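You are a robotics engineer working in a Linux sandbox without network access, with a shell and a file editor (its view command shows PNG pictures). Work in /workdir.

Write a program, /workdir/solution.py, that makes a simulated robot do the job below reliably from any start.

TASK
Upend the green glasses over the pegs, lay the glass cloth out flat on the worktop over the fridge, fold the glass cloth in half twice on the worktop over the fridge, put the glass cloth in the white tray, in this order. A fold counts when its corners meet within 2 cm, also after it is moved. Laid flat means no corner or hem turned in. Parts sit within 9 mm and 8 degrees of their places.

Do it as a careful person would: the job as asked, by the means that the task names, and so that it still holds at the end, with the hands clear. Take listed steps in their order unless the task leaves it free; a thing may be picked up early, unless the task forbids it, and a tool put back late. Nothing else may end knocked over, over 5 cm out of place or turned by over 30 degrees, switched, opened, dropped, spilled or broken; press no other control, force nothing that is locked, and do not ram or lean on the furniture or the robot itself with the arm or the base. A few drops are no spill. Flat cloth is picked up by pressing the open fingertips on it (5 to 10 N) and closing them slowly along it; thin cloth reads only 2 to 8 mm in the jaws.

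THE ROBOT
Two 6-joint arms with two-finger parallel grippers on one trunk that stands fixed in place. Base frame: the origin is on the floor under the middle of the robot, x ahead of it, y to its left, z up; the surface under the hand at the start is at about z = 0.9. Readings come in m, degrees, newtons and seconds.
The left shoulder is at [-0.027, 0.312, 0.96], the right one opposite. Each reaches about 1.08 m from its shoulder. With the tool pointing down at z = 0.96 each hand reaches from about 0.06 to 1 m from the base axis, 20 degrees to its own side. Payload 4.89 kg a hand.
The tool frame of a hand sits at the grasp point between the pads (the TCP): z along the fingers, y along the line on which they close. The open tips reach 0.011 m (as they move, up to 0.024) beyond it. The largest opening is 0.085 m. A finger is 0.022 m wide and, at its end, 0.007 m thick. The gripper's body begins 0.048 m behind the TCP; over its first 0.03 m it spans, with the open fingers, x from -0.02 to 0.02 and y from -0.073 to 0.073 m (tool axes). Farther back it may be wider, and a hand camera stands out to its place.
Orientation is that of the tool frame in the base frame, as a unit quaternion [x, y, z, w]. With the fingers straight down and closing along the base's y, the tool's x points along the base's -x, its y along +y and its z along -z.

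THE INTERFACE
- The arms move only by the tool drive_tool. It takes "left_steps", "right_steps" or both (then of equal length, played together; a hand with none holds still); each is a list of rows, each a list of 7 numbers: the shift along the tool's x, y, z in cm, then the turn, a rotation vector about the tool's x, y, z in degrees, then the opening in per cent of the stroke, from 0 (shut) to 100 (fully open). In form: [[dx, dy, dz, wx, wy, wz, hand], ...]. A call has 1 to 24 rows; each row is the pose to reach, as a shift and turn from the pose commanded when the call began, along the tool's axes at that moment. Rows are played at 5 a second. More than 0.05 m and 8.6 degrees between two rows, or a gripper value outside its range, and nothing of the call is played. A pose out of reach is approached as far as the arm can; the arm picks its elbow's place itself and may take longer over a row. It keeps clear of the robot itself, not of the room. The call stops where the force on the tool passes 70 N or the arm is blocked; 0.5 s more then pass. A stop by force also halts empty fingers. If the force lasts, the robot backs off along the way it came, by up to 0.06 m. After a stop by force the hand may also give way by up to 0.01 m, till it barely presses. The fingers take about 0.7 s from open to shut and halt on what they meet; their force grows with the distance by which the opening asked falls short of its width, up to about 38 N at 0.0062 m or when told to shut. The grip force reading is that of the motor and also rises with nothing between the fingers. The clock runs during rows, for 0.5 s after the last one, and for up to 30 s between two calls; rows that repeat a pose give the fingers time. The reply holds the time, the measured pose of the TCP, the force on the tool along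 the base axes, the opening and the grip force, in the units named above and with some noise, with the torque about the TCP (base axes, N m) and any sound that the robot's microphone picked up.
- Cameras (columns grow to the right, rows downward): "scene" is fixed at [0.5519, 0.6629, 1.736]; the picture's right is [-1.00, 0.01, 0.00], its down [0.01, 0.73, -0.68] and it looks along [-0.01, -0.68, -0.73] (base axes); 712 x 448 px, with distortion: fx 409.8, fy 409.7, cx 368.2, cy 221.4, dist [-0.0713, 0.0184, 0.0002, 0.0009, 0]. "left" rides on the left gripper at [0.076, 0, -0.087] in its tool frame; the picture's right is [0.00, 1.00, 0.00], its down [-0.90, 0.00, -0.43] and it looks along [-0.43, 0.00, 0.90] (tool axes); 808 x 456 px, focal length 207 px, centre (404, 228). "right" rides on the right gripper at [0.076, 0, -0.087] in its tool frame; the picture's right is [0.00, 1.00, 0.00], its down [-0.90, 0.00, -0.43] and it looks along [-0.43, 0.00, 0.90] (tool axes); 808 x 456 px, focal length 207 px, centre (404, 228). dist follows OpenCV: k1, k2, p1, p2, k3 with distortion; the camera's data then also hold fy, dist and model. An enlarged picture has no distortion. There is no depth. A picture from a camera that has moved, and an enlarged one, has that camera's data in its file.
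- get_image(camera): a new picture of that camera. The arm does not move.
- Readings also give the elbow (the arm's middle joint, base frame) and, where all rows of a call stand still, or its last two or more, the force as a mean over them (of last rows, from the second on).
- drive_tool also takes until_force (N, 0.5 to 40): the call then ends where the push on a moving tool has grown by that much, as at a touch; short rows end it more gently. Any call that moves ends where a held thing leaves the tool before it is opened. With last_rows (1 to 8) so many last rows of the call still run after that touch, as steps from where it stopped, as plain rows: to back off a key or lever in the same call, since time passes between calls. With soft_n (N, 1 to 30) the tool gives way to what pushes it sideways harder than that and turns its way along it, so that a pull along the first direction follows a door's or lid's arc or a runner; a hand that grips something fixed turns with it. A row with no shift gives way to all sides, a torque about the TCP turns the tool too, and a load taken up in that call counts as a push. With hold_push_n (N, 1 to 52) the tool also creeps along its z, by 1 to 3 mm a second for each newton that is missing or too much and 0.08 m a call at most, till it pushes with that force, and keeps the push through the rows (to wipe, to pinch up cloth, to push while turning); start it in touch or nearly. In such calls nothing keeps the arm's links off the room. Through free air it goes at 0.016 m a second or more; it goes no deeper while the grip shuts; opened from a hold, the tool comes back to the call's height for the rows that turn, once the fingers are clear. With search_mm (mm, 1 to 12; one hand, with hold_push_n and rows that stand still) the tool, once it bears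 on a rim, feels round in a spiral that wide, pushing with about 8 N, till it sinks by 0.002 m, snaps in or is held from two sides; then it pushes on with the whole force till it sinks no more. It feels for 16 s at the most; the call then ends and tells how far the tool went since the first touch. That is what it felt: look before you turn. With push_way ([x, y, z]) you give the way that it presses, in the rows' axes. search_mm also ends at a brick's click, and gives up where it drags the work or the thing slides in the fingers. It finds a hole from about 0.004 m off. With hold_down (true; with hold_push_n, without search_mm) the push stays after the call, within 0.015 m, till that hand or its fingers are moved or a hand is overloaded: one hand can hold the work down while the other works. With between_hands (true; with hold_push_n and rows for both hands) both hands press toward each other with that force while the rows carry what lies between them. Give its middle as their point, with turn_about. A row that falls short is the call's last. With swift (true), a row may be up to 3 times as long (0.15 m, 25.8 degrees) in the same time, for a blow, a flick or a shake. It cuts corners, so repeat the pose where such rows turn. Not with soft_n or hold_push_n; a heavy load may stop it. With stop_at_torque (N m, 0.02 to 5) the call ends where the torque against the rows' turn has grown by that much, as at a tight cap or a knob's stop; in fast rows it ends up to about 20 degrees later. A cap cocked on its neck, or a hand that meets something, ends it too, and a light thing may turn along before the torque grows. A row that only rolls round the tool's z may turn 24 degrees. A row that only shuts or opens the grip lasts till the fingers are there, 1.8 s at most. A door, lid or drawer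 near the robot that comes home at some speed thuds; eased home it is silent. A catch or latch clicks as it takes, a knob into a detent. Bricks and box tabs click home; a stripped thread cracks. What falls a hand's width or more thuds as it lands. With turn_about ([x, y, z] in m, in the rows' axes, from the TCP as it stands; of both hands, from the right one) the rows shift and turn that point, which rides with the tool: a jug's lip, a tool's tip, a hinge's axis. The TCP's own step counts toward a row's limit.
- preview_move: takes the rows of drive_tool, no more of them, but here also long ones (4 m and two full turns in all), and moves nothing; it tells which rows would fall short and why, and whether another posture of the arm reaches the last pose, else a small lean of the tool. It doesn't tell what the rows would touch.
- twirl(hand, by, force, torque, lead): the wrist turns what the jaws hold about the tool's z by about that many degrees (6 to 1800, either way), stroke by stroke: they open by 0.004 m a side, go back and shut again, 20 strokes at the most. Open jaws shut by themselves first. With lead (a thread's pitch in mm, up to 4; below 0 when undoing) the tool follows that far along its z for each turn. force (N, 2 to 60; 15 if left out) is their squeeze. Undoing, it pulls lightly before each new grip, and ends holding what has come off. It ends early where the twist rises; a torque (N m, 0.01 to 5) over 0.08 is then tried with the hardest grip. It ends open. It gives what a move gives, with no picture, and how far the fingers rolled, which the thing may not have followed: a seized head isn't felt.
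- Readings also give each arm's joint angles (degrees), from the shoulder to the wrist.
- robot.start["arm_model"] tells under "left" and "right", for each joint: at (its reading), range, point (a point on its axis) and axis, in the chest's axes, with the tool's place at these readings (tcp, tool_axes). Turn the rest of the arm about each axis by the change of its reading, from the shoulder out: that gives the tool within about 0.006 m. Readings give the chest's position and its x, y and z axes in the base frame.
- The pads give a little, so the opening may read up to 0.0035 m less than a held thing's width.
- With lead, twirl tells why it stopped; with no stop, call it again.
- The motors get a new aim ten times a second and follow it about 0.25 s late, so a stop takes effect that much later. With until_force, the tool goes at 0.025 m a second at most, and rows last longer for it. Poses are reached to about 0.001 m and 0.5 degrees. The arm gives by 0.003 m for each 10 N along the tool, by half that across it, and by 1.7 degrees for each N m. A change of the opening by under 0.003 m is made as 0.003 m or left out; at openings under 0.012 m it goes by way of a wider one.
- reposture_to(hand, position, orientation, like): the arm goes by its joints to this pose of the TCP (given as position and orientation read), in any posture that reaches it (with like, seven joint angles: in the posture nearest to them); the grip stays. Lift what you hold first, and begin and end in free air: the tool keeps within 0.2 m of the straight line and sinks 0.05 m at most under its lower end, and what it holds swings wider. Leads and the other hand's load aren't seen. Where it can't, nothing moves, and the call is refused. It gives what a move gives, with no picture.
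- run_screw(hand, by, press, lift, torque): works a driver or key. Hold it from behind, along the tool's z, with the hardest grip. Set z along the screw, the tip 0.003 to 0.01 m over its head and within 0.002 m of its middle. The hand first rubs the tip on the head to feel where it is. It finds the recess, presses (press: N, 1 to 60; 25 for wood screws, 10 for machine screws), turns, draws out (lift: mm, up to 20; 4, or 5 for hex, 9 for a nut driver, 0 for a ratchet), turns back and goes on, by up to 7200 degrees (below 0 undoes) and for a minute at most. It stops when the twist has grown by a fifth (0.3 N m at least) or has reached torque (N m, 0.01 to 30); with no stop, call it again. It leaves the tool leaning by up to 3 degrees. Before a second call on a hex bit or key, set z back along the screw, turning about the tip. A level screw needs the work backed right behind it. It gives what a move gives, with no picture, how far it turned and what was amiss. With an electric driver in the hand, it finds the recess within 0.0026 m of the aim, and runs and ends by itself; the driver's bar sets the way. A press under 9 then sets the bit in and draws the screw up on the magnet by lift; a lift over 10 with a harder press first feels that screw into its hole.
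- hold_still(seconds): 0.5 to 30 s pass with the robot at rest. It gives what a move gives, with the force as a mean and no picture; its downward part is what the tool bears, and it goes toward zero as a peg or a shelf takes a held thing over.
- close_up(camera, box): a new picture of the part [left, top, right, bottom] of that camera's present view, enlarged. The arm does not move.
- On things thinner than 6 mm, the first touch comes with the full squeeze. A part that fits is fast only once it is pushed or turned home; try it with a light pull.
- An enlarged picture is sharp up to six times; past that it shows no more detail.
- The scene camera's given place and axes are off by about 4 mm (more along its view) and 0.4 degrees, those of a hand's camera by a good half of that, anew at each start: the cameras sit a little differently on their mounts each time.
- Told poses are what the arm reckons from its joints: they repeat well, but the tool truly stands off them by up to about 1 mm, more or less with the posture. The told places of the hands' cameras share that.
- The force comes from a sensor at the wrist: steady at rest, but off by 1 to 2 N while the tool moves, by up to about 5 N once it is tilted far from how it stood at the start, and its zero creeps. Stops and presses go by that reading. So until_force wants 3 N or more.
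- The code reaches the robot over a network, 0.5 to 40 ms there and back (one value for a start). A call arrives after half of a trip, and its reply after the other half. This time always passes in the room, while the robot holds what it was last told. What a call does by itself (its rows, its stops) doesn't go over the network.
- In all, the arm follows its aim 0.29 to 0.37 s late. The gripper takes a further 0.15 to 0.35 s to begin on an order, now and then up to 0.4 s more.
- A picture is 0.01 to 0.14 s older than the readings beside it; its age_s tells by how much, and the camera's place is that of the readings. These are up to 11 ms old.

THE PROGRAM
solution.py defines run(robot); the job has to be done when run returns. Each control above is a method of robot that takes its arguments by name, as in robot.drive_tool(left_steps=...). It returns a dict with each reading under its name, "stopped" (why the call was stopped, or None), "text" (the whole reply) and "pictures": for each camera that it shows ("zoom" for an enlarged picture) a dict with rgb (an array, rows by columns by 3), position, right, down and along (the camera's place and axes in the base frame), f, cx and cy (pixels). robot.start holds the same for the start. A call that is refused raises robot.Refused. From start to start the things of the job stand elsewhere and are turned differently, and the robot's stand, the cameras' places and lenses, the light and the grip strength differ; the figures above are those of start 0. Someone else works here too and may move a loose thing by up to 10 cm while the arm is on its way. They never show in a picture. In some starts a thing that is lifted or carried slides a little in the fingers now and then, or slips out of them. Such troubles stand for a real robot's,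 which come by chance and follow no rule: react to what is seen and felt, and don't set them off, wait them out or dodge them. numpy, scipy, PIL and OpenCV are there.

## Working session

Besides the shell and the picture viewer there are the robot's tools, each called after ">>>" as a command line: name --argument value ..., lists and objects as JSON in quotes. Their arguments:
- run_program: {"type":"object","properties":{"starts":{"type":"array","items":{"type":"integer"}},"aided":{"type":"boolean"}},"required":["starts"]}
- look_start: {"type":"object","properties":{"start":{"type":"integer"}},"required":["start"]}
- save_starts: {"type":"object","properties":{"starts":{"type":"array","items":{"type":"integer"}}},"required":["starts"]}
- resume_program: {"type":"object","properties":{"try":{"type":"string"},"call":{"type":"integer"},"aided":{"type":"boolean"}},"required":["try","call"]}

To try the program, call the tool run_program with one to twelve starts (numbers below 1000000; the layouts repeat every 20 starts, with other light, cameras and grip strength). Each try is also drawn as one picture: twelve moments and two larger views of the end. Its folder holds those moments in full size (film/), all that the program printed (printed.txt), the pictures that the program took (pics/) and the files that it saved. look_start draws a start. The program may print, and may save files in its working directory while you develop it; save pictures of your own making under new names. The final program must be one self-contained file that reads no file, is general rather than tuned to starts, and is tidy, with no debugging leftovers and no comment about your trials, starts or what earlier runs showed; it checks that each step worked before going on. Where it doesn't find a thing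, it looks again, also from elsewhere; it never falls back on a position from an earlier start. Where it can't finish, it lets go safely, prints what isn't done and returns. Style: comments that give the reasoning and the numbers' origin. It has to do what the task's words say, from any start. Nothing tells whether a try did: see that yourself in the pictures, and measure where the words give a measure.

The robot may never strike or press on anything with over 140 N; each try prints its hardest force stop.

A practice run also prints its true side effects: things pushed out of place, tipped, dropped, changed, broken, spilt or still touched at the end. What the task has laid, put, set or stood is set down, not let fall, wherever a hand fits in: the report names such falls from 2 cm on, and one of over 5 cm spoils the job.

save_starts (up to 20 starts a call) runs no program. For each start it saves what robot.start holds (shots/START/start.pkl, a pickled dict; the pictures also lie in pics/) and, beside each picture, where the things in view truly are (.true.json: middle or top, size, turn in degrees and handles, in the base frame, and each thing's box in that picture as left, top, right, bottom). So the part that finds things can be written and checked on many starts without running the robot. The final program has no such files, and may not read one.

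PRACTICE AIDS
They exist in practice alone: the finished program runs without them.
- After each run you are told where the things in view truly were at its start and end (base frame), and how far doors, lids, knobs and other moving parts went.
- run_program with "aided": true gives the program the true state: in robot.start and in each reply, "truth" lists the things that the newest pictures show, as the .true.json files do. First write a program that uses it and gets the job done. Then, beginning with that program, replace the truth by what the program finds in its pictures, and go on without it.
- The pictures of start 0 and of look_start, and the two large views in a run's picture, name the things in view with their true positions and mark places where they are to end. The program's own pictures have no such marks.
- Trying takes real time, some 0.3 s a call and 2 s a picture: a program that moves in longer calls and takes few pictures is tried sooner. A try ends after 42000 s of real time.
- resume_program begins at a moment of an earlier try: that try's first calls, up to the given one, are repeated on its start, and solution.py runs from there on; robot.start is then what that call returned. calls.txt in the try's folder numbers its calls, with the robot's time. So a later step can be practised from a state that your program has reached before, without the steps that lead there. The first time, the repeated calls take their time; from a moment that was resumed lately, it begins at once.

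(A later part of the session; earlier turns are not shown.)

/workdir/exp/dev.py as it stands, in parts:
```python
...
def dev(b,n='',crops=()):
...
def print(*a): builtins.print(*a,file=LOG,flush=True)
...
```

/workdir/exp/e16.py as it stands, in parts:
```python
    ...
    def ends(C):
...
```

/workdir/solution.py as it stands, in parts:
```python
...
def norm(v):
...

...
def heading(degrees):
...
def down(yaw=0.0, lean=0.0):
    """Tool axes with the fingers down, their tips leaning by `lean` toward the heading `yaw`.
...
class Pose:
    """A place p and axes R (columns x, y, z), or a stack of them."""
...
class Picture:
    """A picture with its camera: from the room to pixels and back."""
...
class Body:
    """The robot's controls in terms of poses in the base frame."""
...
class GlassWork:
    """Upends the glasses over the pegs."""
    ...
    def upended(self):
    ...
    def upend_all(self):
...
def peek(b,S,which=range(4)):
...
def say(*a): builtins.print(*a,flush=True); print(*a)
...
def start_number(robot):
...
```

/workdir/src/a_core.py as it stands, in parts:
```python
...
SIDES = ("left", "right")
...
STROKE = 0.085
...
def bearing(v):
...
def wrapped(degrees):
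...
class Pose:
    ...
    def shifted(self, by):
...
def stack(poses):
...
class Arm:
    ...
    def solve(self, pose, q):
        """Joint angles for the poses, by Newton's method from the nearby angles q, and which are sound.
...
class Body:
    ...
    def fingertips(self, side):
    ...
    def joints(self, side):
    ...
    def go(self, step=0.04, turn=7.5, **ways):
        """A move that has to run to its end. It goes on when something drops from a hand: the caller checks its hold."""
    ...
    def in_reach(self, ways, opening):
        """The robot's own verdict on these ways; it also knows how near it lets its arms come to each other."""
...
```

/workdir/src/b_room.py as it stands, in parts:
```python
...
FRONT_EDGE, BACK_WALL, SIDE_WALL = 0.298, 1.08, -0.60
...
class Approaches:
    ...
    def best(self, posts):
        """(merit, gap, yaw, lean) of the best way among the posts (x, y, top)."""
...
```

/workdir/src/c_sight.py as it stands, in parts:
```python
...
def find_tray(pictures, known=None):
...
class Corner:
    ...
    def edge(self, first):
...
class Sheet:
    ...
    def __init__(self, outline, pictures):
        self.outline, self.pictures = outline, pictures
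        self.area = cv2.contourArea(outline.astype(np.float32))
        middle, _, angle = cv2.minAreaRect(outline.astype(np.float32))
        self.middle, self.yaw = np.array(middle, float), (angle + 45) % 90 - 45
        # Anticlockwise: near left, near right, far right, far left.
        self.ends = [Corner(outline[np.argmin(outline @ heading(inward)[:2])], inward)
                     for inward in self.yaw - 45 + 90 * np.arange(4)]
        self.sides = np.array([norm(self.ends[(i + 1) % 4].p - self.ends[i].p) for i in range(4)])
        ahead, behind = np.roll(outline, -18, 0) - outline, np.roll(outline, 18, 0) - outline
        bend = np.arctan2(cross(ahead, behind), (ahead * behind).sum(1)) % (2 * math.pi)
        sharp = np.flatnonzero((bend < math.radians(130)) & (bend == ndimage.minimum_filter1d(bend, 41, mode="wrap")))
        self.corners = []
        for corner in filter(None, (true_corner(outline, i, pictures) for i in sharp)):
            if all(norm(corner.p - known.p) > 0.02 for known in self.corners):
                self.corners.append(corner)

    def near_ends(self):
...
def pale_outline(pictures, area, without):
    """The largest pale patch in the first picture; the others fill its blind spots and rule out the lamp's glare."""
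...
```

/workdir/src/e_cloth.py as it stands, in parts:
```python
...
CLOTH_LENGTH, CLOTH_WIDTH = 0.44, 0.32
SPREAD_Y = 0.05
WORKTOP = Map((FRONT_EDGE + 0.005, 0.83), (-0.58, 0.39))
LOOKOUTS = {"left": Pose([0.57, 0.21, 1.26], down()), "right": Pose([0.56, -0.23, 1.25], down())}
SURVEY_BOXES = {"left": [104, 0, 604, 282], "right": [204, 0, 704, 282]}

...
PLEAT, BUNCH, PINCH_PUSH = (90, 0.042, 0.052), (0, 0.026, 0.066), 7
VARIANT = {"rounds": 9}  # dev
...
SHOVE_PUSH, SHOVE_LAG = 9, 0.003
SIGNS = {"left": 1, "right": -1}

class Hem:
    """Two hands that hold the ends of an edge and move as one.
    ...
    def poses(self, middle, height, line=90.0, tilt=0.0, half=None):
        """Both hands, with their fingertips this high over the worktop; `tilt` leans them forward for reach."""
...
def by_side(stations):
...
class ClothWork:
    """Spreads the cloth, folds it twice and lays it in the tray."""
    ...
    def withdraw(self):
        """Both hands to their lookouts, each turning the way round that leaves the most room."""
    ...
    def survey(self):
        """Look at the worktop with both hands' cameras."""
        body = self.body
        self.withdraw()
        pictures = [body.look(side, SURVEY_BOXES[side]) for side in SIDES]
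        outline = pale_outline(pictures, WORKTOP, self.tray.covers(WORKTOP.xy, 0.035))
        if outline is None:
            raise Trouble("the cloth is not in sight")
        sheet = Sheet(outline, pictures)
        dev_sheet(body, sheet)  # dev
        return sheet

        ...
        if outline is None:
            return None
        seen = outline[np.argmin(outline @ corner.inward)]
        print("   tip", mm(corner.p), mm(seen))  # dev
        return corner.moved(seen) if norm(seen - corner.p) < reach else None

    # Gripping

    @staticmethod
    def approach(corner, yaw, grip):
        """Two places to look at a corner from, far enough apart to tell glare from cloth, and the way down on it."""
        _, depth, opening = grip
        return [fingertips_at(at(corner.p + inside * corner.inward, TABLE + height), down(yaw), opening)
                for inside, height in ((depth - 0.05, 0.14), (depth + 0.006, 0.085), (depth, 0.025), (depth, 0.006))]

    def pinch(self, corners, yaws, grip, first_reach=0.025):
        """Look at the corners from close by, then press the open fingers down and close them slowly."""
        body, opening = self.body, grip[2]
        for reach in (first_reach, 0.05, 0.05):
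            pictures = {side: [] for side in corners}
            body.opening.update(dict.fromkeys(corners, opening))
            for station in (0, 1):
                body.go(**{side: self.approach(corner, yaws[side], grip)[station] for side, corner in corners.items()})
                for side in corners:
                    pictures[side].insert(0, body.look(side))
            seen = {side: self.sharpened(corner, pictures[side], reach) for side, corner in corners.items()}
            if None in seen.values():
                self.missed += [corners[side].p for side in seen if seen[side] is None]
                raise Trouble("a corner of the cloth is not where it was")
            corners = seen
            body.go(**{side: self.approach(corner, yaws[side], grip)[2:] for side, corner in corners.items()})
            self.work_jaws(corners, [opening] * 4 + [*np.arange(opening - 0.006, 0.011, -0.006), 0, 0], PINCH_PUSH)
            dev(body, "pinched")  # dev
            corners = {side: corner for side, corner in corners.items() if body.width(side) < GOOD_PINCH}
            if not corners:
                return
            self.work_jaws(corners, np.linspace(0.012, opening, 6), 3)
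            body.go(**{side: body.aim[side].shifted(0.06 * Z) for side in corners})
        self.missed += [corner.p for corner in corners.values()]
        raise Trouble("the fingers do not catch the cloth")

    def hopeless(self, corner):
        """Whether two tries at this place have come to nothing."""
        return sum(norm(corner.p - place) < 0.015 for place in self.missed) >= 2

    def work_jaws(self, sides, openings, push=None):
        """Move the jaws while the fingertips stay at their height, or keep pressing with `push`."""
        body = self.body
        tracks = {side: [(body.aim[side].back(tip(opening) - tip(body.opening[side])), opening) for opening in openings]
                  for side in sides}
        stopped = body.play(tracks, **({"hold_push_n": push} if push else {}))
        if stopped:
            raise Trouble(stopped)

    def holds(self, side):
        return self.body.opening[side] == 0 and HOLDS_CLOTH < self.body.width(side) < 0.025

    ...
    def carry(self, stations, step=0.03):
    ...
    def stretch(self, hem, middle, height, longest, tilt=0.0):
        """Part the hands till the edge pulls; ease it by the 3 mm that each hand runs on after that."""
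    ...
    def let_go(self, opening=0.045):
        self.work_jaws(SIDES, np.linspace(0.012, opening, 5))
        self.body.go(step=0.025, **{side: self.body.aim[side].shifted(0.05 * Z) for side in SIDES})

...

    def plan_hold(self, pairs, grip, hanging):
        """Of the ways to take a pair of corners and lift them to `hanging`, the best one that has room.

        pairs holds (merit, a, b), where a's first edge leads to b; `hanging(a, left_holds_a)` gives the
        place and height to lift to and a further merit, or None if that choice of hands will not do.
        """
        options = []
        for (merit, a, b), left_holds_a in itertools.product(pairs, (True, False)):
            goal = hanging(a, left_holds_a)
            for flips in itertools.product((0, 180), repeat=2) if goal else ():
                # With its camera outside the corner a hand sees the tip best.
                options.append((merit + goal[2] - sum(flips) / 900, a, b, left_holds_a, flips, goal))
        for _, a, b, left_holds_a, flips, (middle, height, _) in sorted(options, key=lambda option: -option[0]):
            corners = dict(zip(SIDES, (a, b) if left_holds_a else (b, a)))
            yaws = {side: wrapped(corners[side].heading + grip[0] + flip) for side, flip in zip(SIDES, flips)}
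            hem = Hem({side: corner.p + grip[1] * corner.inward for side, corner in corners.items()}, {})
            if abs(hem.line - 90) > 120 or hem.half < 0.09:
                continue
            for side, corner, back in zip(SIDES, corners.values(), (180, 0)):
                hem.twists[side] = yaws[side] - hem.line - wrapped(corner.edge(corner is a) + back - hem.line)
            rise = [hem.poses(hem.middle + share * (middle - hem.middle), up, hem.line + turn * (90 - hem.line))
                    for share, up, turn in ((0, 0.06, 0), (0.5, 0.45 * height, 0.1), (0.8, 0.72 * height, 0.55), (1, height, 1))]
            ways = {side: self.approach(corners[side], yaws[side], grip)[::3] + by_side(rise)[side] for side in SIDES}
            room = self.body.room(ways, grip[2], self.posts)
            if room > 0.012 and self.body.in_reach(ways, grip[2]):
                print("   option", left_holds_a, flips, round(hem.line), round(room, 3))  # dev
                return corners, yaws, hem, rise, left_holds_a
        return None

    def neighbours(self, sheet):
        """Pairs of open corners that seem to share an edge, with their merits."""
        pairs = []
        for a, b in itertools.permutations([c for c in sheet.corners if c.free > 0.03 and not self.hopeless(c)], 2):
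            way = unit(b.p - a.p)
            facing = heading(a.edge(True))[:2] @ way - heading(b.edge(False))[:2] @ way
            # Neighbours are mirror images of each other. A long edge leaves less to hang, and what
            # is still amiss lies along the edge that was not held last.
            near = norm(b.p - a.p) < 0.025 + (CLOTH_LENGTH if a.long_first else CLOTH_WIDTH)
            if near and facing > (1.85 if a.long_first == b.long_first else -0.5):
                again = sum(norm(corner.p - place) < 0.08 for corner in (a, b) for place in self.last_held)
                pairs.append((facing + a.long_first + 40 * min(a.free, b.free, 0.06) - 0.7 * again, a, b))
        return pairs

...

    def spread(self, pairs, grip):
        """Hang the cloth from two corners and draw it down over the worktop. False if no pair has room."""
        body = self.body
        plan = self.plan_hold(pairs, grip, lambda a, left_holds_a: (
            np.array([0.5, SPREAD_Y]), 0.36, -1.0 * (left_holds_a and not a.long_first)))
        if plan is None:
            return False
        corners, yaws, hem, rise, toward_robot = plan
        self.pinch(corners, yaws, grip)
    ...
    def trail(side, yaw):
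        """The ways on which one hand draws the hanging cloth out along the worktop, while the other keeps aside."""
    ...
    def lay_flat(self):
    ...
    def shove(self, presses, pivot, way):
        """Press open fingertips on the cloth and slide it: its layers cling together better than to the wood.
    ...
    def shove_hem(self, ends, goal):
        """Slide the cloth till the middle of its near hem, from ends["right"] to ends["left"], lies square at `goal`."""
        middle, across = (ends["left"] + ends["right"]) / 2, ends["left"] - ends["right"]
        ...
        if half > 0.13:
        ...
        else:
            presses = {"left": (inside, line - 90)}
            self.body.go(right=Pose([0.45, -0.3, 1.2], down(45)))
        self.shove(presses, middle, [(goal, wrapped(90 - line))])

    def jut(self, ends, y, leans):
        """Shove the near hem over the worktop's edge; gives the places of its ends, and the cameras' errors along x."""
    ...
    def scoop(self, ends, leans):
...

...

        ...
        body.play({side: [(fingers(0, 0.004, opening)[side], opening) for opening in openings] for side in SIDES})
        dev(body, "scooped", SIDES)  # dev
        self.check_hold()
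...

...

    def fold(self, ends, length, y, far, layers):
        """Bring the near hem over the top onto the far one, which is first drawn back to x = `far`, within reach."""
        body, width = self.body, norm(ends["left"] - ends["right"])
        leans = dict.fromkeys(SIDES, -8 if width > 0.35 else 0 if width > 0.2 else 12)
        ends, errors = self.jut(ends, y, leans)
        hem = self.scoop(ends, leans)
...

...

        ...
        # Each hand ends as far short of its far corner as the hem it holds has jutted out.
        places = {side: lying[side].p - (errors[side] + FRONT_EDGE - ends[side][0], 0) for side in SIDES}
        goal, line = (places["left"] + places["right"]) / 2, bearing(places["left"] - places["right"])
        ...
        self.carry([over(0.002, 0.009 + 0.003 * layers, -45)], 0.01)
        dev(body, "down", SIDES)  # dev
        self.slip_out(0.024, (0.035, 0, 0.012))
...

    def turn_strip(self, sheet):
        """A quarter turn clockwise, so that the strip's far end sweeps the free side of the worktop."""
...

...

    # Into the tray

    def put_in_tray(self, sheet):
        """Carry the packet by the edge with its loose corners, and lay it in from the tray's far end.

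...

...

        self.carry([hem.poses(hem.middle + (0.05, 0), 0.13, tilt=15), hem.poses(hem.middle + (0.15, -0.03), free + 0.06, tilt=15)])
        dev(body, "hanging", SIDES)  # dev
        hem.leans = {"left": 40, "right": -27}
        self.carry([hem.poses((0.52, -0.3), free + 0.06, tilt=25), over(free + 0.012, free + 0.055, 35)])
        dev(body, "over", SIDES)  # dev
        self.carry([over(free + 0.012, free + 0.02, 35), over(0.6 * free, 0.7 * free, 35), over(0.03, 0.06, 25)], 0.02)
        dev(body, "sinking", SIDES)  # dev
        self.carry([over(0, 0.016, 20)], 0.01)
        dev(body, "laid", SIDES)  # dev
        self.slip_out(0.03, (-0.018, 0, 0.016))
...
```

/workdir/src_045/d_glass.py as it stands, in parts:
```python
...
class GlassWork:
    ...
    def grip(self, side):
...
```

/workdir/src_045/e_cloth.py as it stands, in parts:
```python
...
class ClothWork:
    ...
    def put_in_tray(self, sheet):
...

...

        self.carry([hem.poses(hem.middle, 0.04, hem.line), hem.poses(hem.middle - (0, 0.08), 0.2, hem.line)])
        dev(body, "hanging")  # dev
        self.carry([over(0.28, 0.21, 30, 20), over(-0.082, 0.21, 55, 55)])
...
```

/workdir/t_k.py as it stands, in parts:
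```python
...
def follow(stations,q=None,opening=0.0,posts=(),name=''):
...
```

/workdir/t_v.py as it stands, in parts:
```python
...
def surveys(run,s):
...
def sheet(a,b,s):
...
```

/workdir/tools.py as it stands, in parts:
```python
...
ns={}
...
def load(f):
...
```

View /workdir/v/a.png

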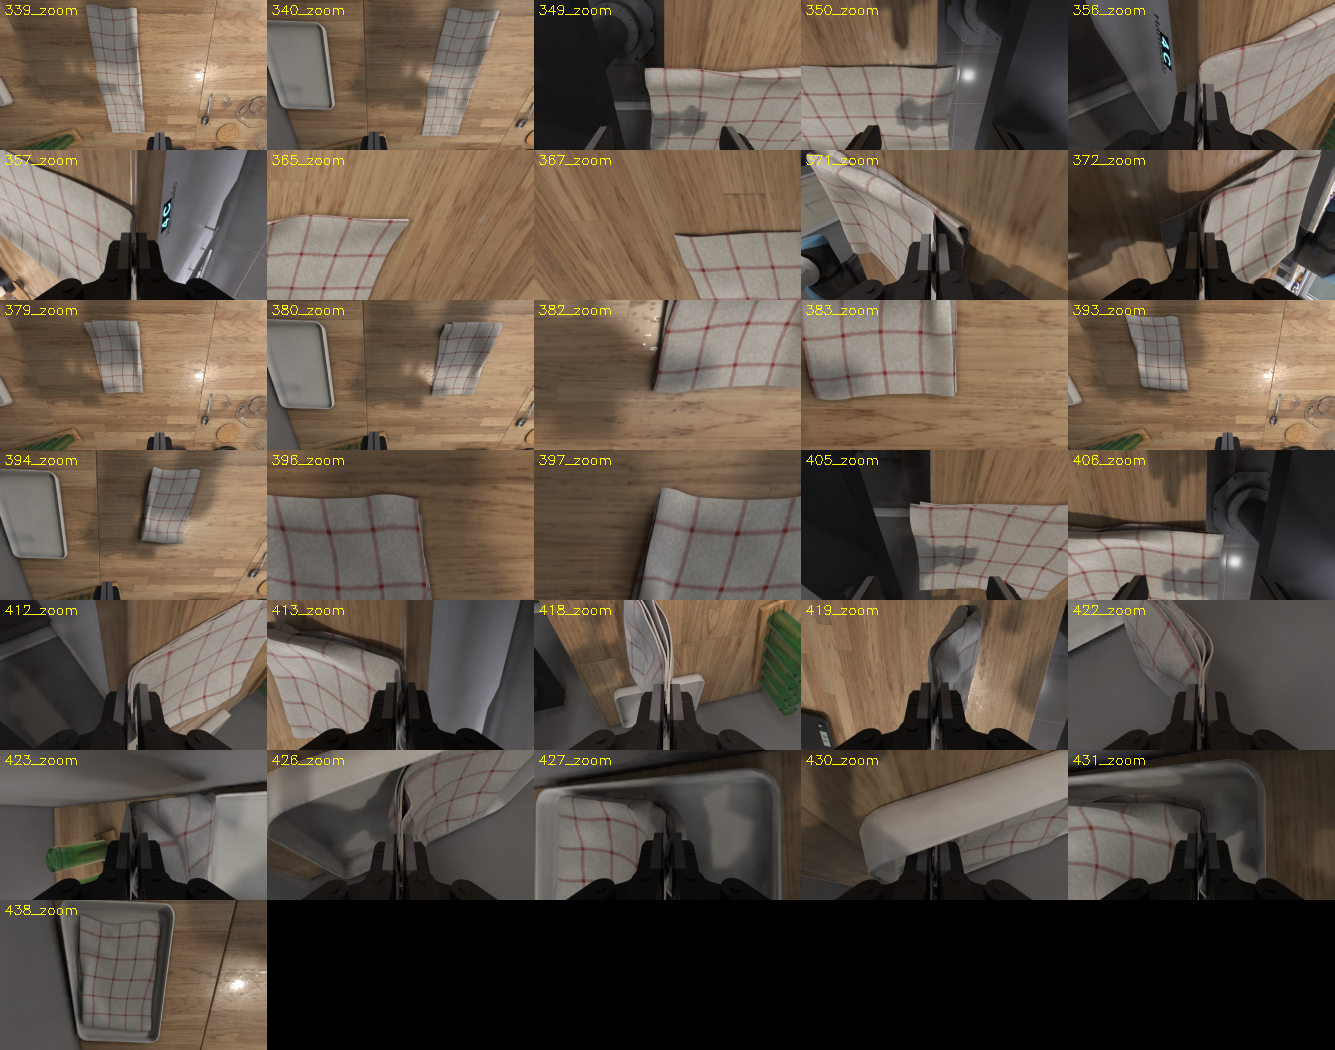

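```bash
cd /workdir
python3 - <<'E'
s=open('src/e_cloth.py').read()
a=s.index("    def plan_hold("); b=s.index("    def neighbours(")
s=s[:a]+'''    def plan_hold(self, pairs, grip):
        """Of the ways to take a pair of corners, hang the cloth from them and drape it, the best one that has room.

        pairs holds (merit, a, b), where a's first edge leads to b.
        """
        options = []
        for (merit, a, b), left_holds_a, flips in itertools.product(pairs, (True, False), itertools.product((0, 180), repeat=2)):
            turn = abs(wrapped(bearing(a.p - b.p) + (-90 if left_holds_a else 90)))
            if turn < 120:
                # With its camera outside the corner a hand sees the tip best.
                options.append((merit - sum(flips) / 900 - turn / 400, a, b, left_holds_a, flips))
        for _, a, b, left_holds_a, flips in sorted(options, key=lambda option: -option[0]):
            corners = dict(zip(SIDES, (a, b) if left_holds_a else (b, a)))
            yaws = {side: wrapped(corners[side].heading + grip[0] + flip) for side, flip in zip(SIDES, flips)}
            hem = Hem({side: corner.p + grip[1] * corner.inward for side, corner in corners.items()}, {})
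            if hem.half < 0.09:
                continue
            for side, corner, back in zip(SIDES, corners.values(), (180, 0)):
                hem.twists[side] = yaws[side] - hem.line - wrapped(corner.edge(corner is a) + back - hem.line)
            rise = [hem.poses(hem.middle + share * (HANGING[:2] - hem.middle), up * HANGING[2], hem.line + turn * (90 - hem.line))
                    for share, up, turn in ((0, 0.17, 0), (0.5, 0.45, 0.1), (0.8, 0.72, 0.55), (1, 1, 1))]
            onward = by_side(rise + self.draping(hem, CLOTH_WIDTH)[::3])
            ways = {side: self.approach(corners[side], yaws[side], grip)[::3] + onward[side] for side in SIDES}
            room = self.body.room(ways, grip[2], self.posts)
            if room > 0.012 and self.body.in_reach(ways, grip[2]):
                print("   option", left_holds_a, flips, round(hem.line), round(room, 3))  # dev
                return corners, yaws, hem, rise
        return None

'''+s[b:]
a=s.index("    def spread("); b=s.index("    @staticmethod\n    def trail(")
s=s[:a]+'''    @staticmethod
    def draping(hem, drop):
        """The way on which cloth that hangs this far is laid toward the robot, till the hands are past the front edge.

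        A hem that lands curled under stays so, for cloth clings to cloth; so it is first drawn along
        while it barely touches, and then laid down at 45 degrees.
        """
        start = min(0.28 + drop, 0.68)
        return [hem.poses((x, HANGING[1]), up, tilt=tilt) for x, up, tilt in (
            (start, drop, 200 * (start - 0.55)), (start - 0.1, drop - 0.08, 10), (0.305, 0.05, 0), (0.26, 0.008, 0))]

    def drape(self, hem):
        """Lay the hanging cloth with its held corners in front of the worktop, where they uncurl once let go.

        Then it is shoved back, and the worktop's edge smooths them.
        """
        # The span tells which edge is held.
        drop = CLOTH_WIDTH if hem.half > 0.15 else CLOTH_LENGTH
        self.carry(self.draping(hem, drop))
        dev(self.body, "laid")  # dev
        self.last_held = [self.body.fingertips(side)[:2] + (0.09, 0) for side in SIDES]
        self.let_go()
        dev(self.body, "let go")  # dev
        middle = np.array([0.13 + drop, HANGING[1]])
        presses = {side: (middle + (0, sign * max(hem.half - 0.03, 0.09)), -90 * sign) for side, sign in SIGNS.items()}
        self.shove(presses, middle, [(middle + (0.11, 0), 0)])

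    def spread(self, pairs, grip):
        """Hang the cloth from two corners and drape it over the worktop. False if no pair has room."""
        plan = self.plan_hold(pairs, grip)
        if plan is None:
            return False
        corners, yaws, hem, rise = plan
        self.pinch(corners, yaws, grip)
        self.carry(rise)
        self.stretch(hem, HANGING[:2], HANGING[2], 0.5)
        dev(self.body, "hang")  # dev
        self.drape(hem)
        return True

'''+s[b:]
s=s.replace("SPREAD_Y = 0.05","HANGING = np.array([0.5, 0.05, 0.36])")
s=s.replace('''        places = {side: lying[side].p - (errors[side] + FRONT_EDGE - ends[side][0], 0) for side in SIDES}''','''        places = {side: lying[side].p - (errors[side] + FRONT_EDGE - ends[side][0] + SLACK[layers], 0) for side in SIDES}''')
s=s.replace('''SIGNS = {"left"''','''SLACK = {1: 0.004, 2: 0.010}
SIGNS = {"left"''')
s=s.replace('''        outline = pale_outline(pictures, WORKTOP,''','''        self.tray = find_tray(pictures[1:], self.tray)
        outline = pale_outline(pictures, WORKTOP,''')
s=s.replace('''        dev(body, "scooped", SIDES)  # dev''','''        dev(body, "scooped")  # dev''').replace('''"hanging", SIDES)''','''"hanging")''').replace('''"over", SIDES)''','''"over")''').replace('''"sinking", SIDES)''','''"sinking")''').replace('''"laid", SIDES)''','''"laid")''').replace('''"down", SIDES)''','''"down")''')
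s=s.replace("self.work_jaws(SIDES, np.linspace(0.012, opening, 5))\n        self.body.go(step=0.025, **{side: self.body.aim[side].shifted(0.05 * Z)","self.work_jaws(SIDES, [*np.linspace(0.012, opening, 4), opening, opening])\n        self.body.go(step=0.025, **{side: self.body.aim[side].shifted(0.07 * Z)")
open('src/e_cloth.py','w').write(s)
E
cat > t_k5.py <<'E'
from t_k import *
ns['dev']=lambda *a,**k:None
for half,drop in ((.19,.32),(.13,.44)):
  for tw in ((-135,-45),(-45,45)):
    h=Hem({'left':np.array([.5,half]),'right':np.array([.5,-half])},dict(zip(SIDES,tw)))
    follow([h.poses((.5,.05),.36)]+ClothWork.draping(h,drop),name=f'drape {drop} {tw}')
P=[(.766,-.146,1.056)]
for half,lean,y,far,L in ((.195,-8,0,.54,.31),(.055,12,.06,.575,.435)):
    h=Hem({'left':np.array([.5,half]),'right':np.array([.5,-half])},{'left':-180,'right':0},dict.fromkeys(SIDES,lean)); f=L-.015
    follow([h.poses((.303,y),.08),h.poses((.263,y),-.01,tilt=35),h.poses((.31,y),.04,tilt=20),h.poses((far-.9*f,y),.25*f,tilt=5),h.poses((far-.485*f,y),.5*f),h.poses((far-.03,y),.012,tilt=-45),h.poses((far+.005,y),.024,tilt=-45),h.poses((far+.005,y),.104,tilt=-45)],name='fold',posts=P)
E
python3 t_k5.py | cut -c1-120
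```

```text
drape 0.32 (-135, -45): 
   0 gap 267 wall 117 post 1000 l [  6  -1  70  69  90 -39] r [ 18   5  63  69  90 -27]
   1 gap 267 wall 124 post 1000 l [  5   3  75  88  91 -40] r [ 16  10  68  87  93 -29]
   2 gap 267 wall 103 post 1000 l [  7 -11 100  99  91 -39] r [ 19  -4  93  99  93 -26]
   3 gap 267 wall 58 post 1000 l [ 10 -28 136 107  90 -35] r [ 28 -16 128 113  90 -17]
   4 gap 267 wall 46 post 1000 l [ 12 -33 144 111  90 -33] r [ 32 -17 136 119  90 -13]
drape 0.32 (-45, 45): 
   0 gap 248 wall 117 post 1000 l [ 6 -1 70 69 90 51] r [  18    5   63   69   90 -117]
   1 gap 248 wall 124 post 1000 l [ 5  4 75 88 91 50] r [  16   10   68   87   93 -119]
   2 gap 248 wall 103 post 1000 l [  7 -11 100  99  91  51] r [  19   -4   93   99   93 -116]
   3 gap 248 wall 58 post 1000 l [ 10 -28 136 107  90  55] r [  28  -16  129  113   90 -107]
   4 gap 248 wall 46 post 1000 l [ 12 -33 144 111  90  57] r [  32  -17  136  119   90 -103]
drape 0.44 (-135, -45): 
   0 gap 147 wall 118 post 1000 l [ 13   2  66  69  90 -32] r [ 24  10  57  68  90 -21]
   1 gap 147 wall 145 post 1000 l [ 12  13  53  91  95 -35] r [ 21  21  41  87  99 -26]
   2 gap 147 wall 150 post 1000 l [ 12   6  66  82  92 -33] r [ 22  14  56  79  94 -23]
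   3 gap 147 wall 77 post 1000 l [ 21 -21 132 111  90 -24] r [ 36  -8 123 115  90  -9]
   4 gap 147 wall 70 post 1000 l [ 25 -23 140 117  90 -20] r [ 40  -8 130 122  90  -5]
drape 0.44 (-45, 45): 
   0 gap 129 wall 118 post 1000 l [13  2 66 69 90 58] r [  24   10   57   68   90 -111]
   1 gap 129 wall 145 post 1000 l [12 13 53 91 95 55] r [  21   21   41   87   99 -116]
   2 gap 129 wall 150 post 1000 l [12  6 66 82 92 57] r [  22   14   57   79   94 -113]
   3 gap 129 wall 77 post 1000 l [ 21 -21 132 111  90  66] r [ 36  -8 123 115  90 -99]
   4 gap 129 wall 70 post 1000 l [ 25 -23 140 117  90  70] r [ 40  -8 130 122  90 -95]
fold: 
   0 gap 224 wall 50 post 258 l [ 25 -20 126 103  97 -65] r [ 25 -20 126 103  97 -65]
   1 gap 224 wall -2 post 379 l [ 49 -17 155 156 121 -44] r [ 49 -17 155 156 121 -44]
   2 gap 224 wall 5 post 395 l [ 33 -23 141 131 107 -58] r [ 33 -23 141 131 107 -58]
   3 gap 224 wall 18 post 396 l [ 29 -25 131 106  99 -60] r [ 29 -25 131 106  99 -60]
   4 gap 225 wall 32 post 285 l [ 20 -11 110  96  98 -70] r [ 20 -11 110  96  98 -70]
   5 gap 223 wall 98 post 21 l [ 11  34  77  66  90 -82] r [ 11  34  77  66  90 -82]
   6 gap 221 wall 158 post 7 l [ 11  38  68  61  90 -83] r [ 11  38  68  61  90 -83]
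   7 gap 221 wall 158 post 13 l [ 11  36  61  51  90 -83] r [ 11  36  60  51  90 -83]
fold: 
   0 gap 38 wall 81 post 252 l [ 23 -21 129 113  79 -66] r [ 39  -5 118 121  81 -50]
   1 gap 38 wall 81 post 397 l!! [ 46 -10 158 181 105 -52] r [ 61   6 140 176 113 -39]
   2 gap 38 wall 92 post 412 l!! [ 30 -22 144 145  89 -62] r [ 47  -3 131 150  96 -46]
   3 gap 39 wall 26 post 423 l [ 36 -35 134 110  83 -54] r [ 53 -14 123 122  87 -38]
   4 gap 38 wall 32 post 352 l [ 19 -16 107  95  79 -71] r [ 34  -4  97 100  80 -56]
   5 gap 38 wall 115 post 46 l [ 10  38  72  67  71 -83] r [ 19  45  61  65  65 -75]
   6 gap 38 wall 208 post 45 l [  9  42  63  62  72 -83] r [ 18  49  50  59  66 -76]
   7 gap 38 wall 209 post 49 l [  9  40  55  51  72 -83] r [ 18  48  41  48  66 -76]
```

```bash
cd /workdir; python3 - <<'E'
s=open('src/e_cloth.py').read()
s=s.replace('''    def fold(self, ends, length, y, far, layers):
        """Bring the near hem over the top onto the far one, which is first drawn back to x = `far`, within reach."""
        body, width = self.body, norm(ends["left"] - ends["right"])
''','''    def fold(self, sheet, layers):
        """Bring the near hem over the top onto the far one."""
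        body, width, length = self.body, sheet.width, sheet.depth
        # A wide hem has to lie about the robot's middle, for the elbows' sake. The far hem is drawn back
        # to where the hands, tilted over it at the end, are in reach and clear of the glasses.
        y, far = 0.085 - 0.16 * width, 0.385 + 0.44 * length
''').replace("ends, errors = self.jut(ends, y, leans)","ends, errors = self.jut(sheet.near_ends(), y, leans)")
a=s.index("    def turn_strip("); b=s.index("    # Into the tray")
s=s[:a]+'''    def turn(self, sheet, degrees, y):
        """Turn the folded cloth on the worktop, so that it lies square with its long axis pointing ahead."""
        half, axis = max(sheet.sides) / 2, sheet.yaw + (90 if sheet.width > sheet.depth else 0)
        if half > 0.18:
            presses = {side: (sheet.middle + sign * (half - 0.065) * heading(axis)[:2], axis) for side, sign in SIGNS.items()}
        else:
            presses = {"left": (sheet.middle, axis - 90)}
            self.body.go(right=ASIDE)
        self.shove(presses, sheet.middle, [((max(FRONT_EDGE + half + 0.02, 0.45), y), degrees - sheet.yaw)])

'''+s[b:]
s=s.replace("self.body.go(right=Pose([0.45, -0.3, 1.2], down(45)))","self.body.go(right=ASIDE)").replace('''SURVEY_BOXES =''','''ASIDE = Pose([0.45, -0.3, 1.2], down(45))
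SURVEY_BOXES =''')
open('src/e_cloth.py','w').write(s)
s=open('src/c_sight.py').read()
s=s.replace('''        ahead, behind = np.roll(outline, -18, 0)''','''        self.width, self.depth = self.sides[0::2].mean(), self.sides[1::2].mean()
        ahead, behind = np.roll(outline, -18, 0)''')
open('src/c_sight.py','w').write(s)
E
cat > exp/e35.py <<'E'
def run(robot):
    b=Body(robot); G=GlassWork(b); n=start_number(robot); VARIANT['rounds']=6
    tray=find_tray([Picture(robot.start['pictures']['right'])])
    try:
        G.upend_all(); print('filled',len(G.filled),len(G.standing))
        W=ClothWork(b,tray,G.upended())
        print('== flat'); S=W.lay_flat()
        print('== fold1'); W.fold(S,1); S=W.survey(); peek(b,S,(2,3)); W.turn(S,-90,.06); S=W.survey()
        print('== fold2'); W.fold(S,2); S=W.survey(); peek(b,S,(2,3))
        print('== tray'); W.turn(S,180 if S.depth>S.width else -90,-.03); S=W.survey(); W.put_in_tray(S)
    except Exception as e:
        say('TROUBLE',repr(e)[:100],round(b.last['time'])); print(traceback.format_exc()[-900:]); print(b.last['text'][:300]); dev(b,'trouble')
E
./m.sh exp/e35.py; python3 -m pyflakes solution.py 2>/dev/null | head
```

```text
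(no output)
```

```bash
cd /workdir; cat t_v.py | head -30; cat > t_dry2.py <<'E'
# offline: run the cloth motions on a fake robot that follows every row
from t_v import *
st=pickle.load(open('shots/0/start.pkl','rb'))
ns['mm']=lambda p:np.round(np.array(list(p))*1000); ns['dev']=lambda *a,**k:None; ns['dev_sheet']=lambda *a:None
class Rb:
    start=st; Refused=KeyError
    def __init__(s): s.B=None
    def preview_move(s,**k): return {'text':'every row is in reach'}
    def drive_tool(s,**k):
        out={'stopped':None}
        for side in SIDES:
            rows=k.get(side+'_steps')
            if not rows: continue
            assert len(rows)<=24; prev=np.zeros(7); A=s.B.aim[side]; q=s.B.joints(side)[None]
            for r in map(np.array,rows):
                d=norm(r[:3]-prev[:3]); t=np.degrees((Rotation.from_rotvec(np.radians(prev[3:6])).inv()*Rotation.from_rotvec(np.radians(r[3:6]))).magnitude())
                if d>5 or t>8.6: print('   ROW',side,round(d,1),round(t,1))
                prev=r; P=A@Pose(r[:3]/100,Rotation.from_rotvec(np.radians(r[3:6])).as_matrix()); q,ok=s.B.arms[side].solve(stack([P]),q)
            if not ok[0]: print('   unsound',side,P.p.round(2),np.degrees(q).round())
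            J=np.array(s.B.last[side+'_joint angles']); J[s.B.arms[side].used]=np.degrees(q[0])
            out.update({side+'_position':P.p,side+'_orientation':Rotation.from_matrix(P.R).as_quat(),side+'_width':max(.002,r[6]/100*STROKE),side+'_joint angles':J,side+'_contact_force':[0,0,9]})
        return out
if __name__=='__main__':
  for s in (32,35):
    n,a,b=surveys(42,s)[1]; S=sheet(a,b,s%20); R=Rb(); B=R.B=Body(R); W=ClothWork(B,None,[]); W.withdraw(); B.look=lambda *a:None; W.sharpened=lambda c,p,r:c
    W.stretch=lambda *a:None
    print(s,W.spread(W.neighbours(S),PLEAT)); W.withdraw()
E
python3 t_dry2.py
```

```text
from tools import *
import re
def surveys(run,s):
    F=[f for f in sorted(glob.glob(f'runs/{run:03d}_start{s}/pics/*_zoom.png'),key=lambda f:int(f.split('/')[-1].split('_')[0]))]
    out=[]
    for a,b in zip(F,F[1:]):
        na,nb=[int(f.split('/')[-1].split('_')[0]) for f in (a,b)]
        if nb==na+1:
            pa,pb=load(a),load(b)
            if pa.p[1]>0.15 and pb.p[1]<0 and pa.K[0,0]<400 and pb.K[0,0]<400:
                for p,side in ((pa,0),(pb,1)):
                    R=down(); h=Pose(p.p-R@np.array([.076,0,-.087]),R); balls=hand_balls(0); p.hide(h.p+balls[:,:3]@h.R.T,balls[:,3]+.006)
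                out.append((na,pa,pb))
    return out
def sheet(a,b,s):
    t=truth(s)['tray']; tray=Box(TRAY,*t['centre'][:2],0)
    return Sheet(pale_outline([a,b],WORKTOP,tray.covers(WORKTOP.xy,.035)),[a,b])
def view(a,b,S=None,x=(.3,.84),y=(-.2,.39),k=1000,ym=.1):
    im=np.hstack([plan(b,*x,y[0],ym,k=k),plan(a,*x,ym,y[1],k=k)])
    if S:
        for c in S.corners: cv2.circle(im,(int((c.p[1]-y[0])*k),int((c.p[0]-x[0])*k)),10,(255,0,0),1)
    return im
if __name__=='__main__':
    rows=[]
    for s,i in ((1,2),(5,2),(13,2),(14,2),(5,4),(13,5)):
        n,a,b=surveys(37,s)[i]; S=sheet(a,b,s); print(s,n,round(S.area/.1408,3),len(S.corners),S.is_flat())
        im=view(a,b,S,x=(.3,.78)); cv2.putText(im,f's{s} #{n}',(4,14),0,.5,(0,255,255),1); rows.append(im)
    cv2.imwrite('v/a.png',np.vstack([np.hstack(rows[:3]),np.hstack(rows[3:])]))
   option False (0, 180) 37 0.082
32 True
   option False (0, 180) 40 0.085
35 True
```

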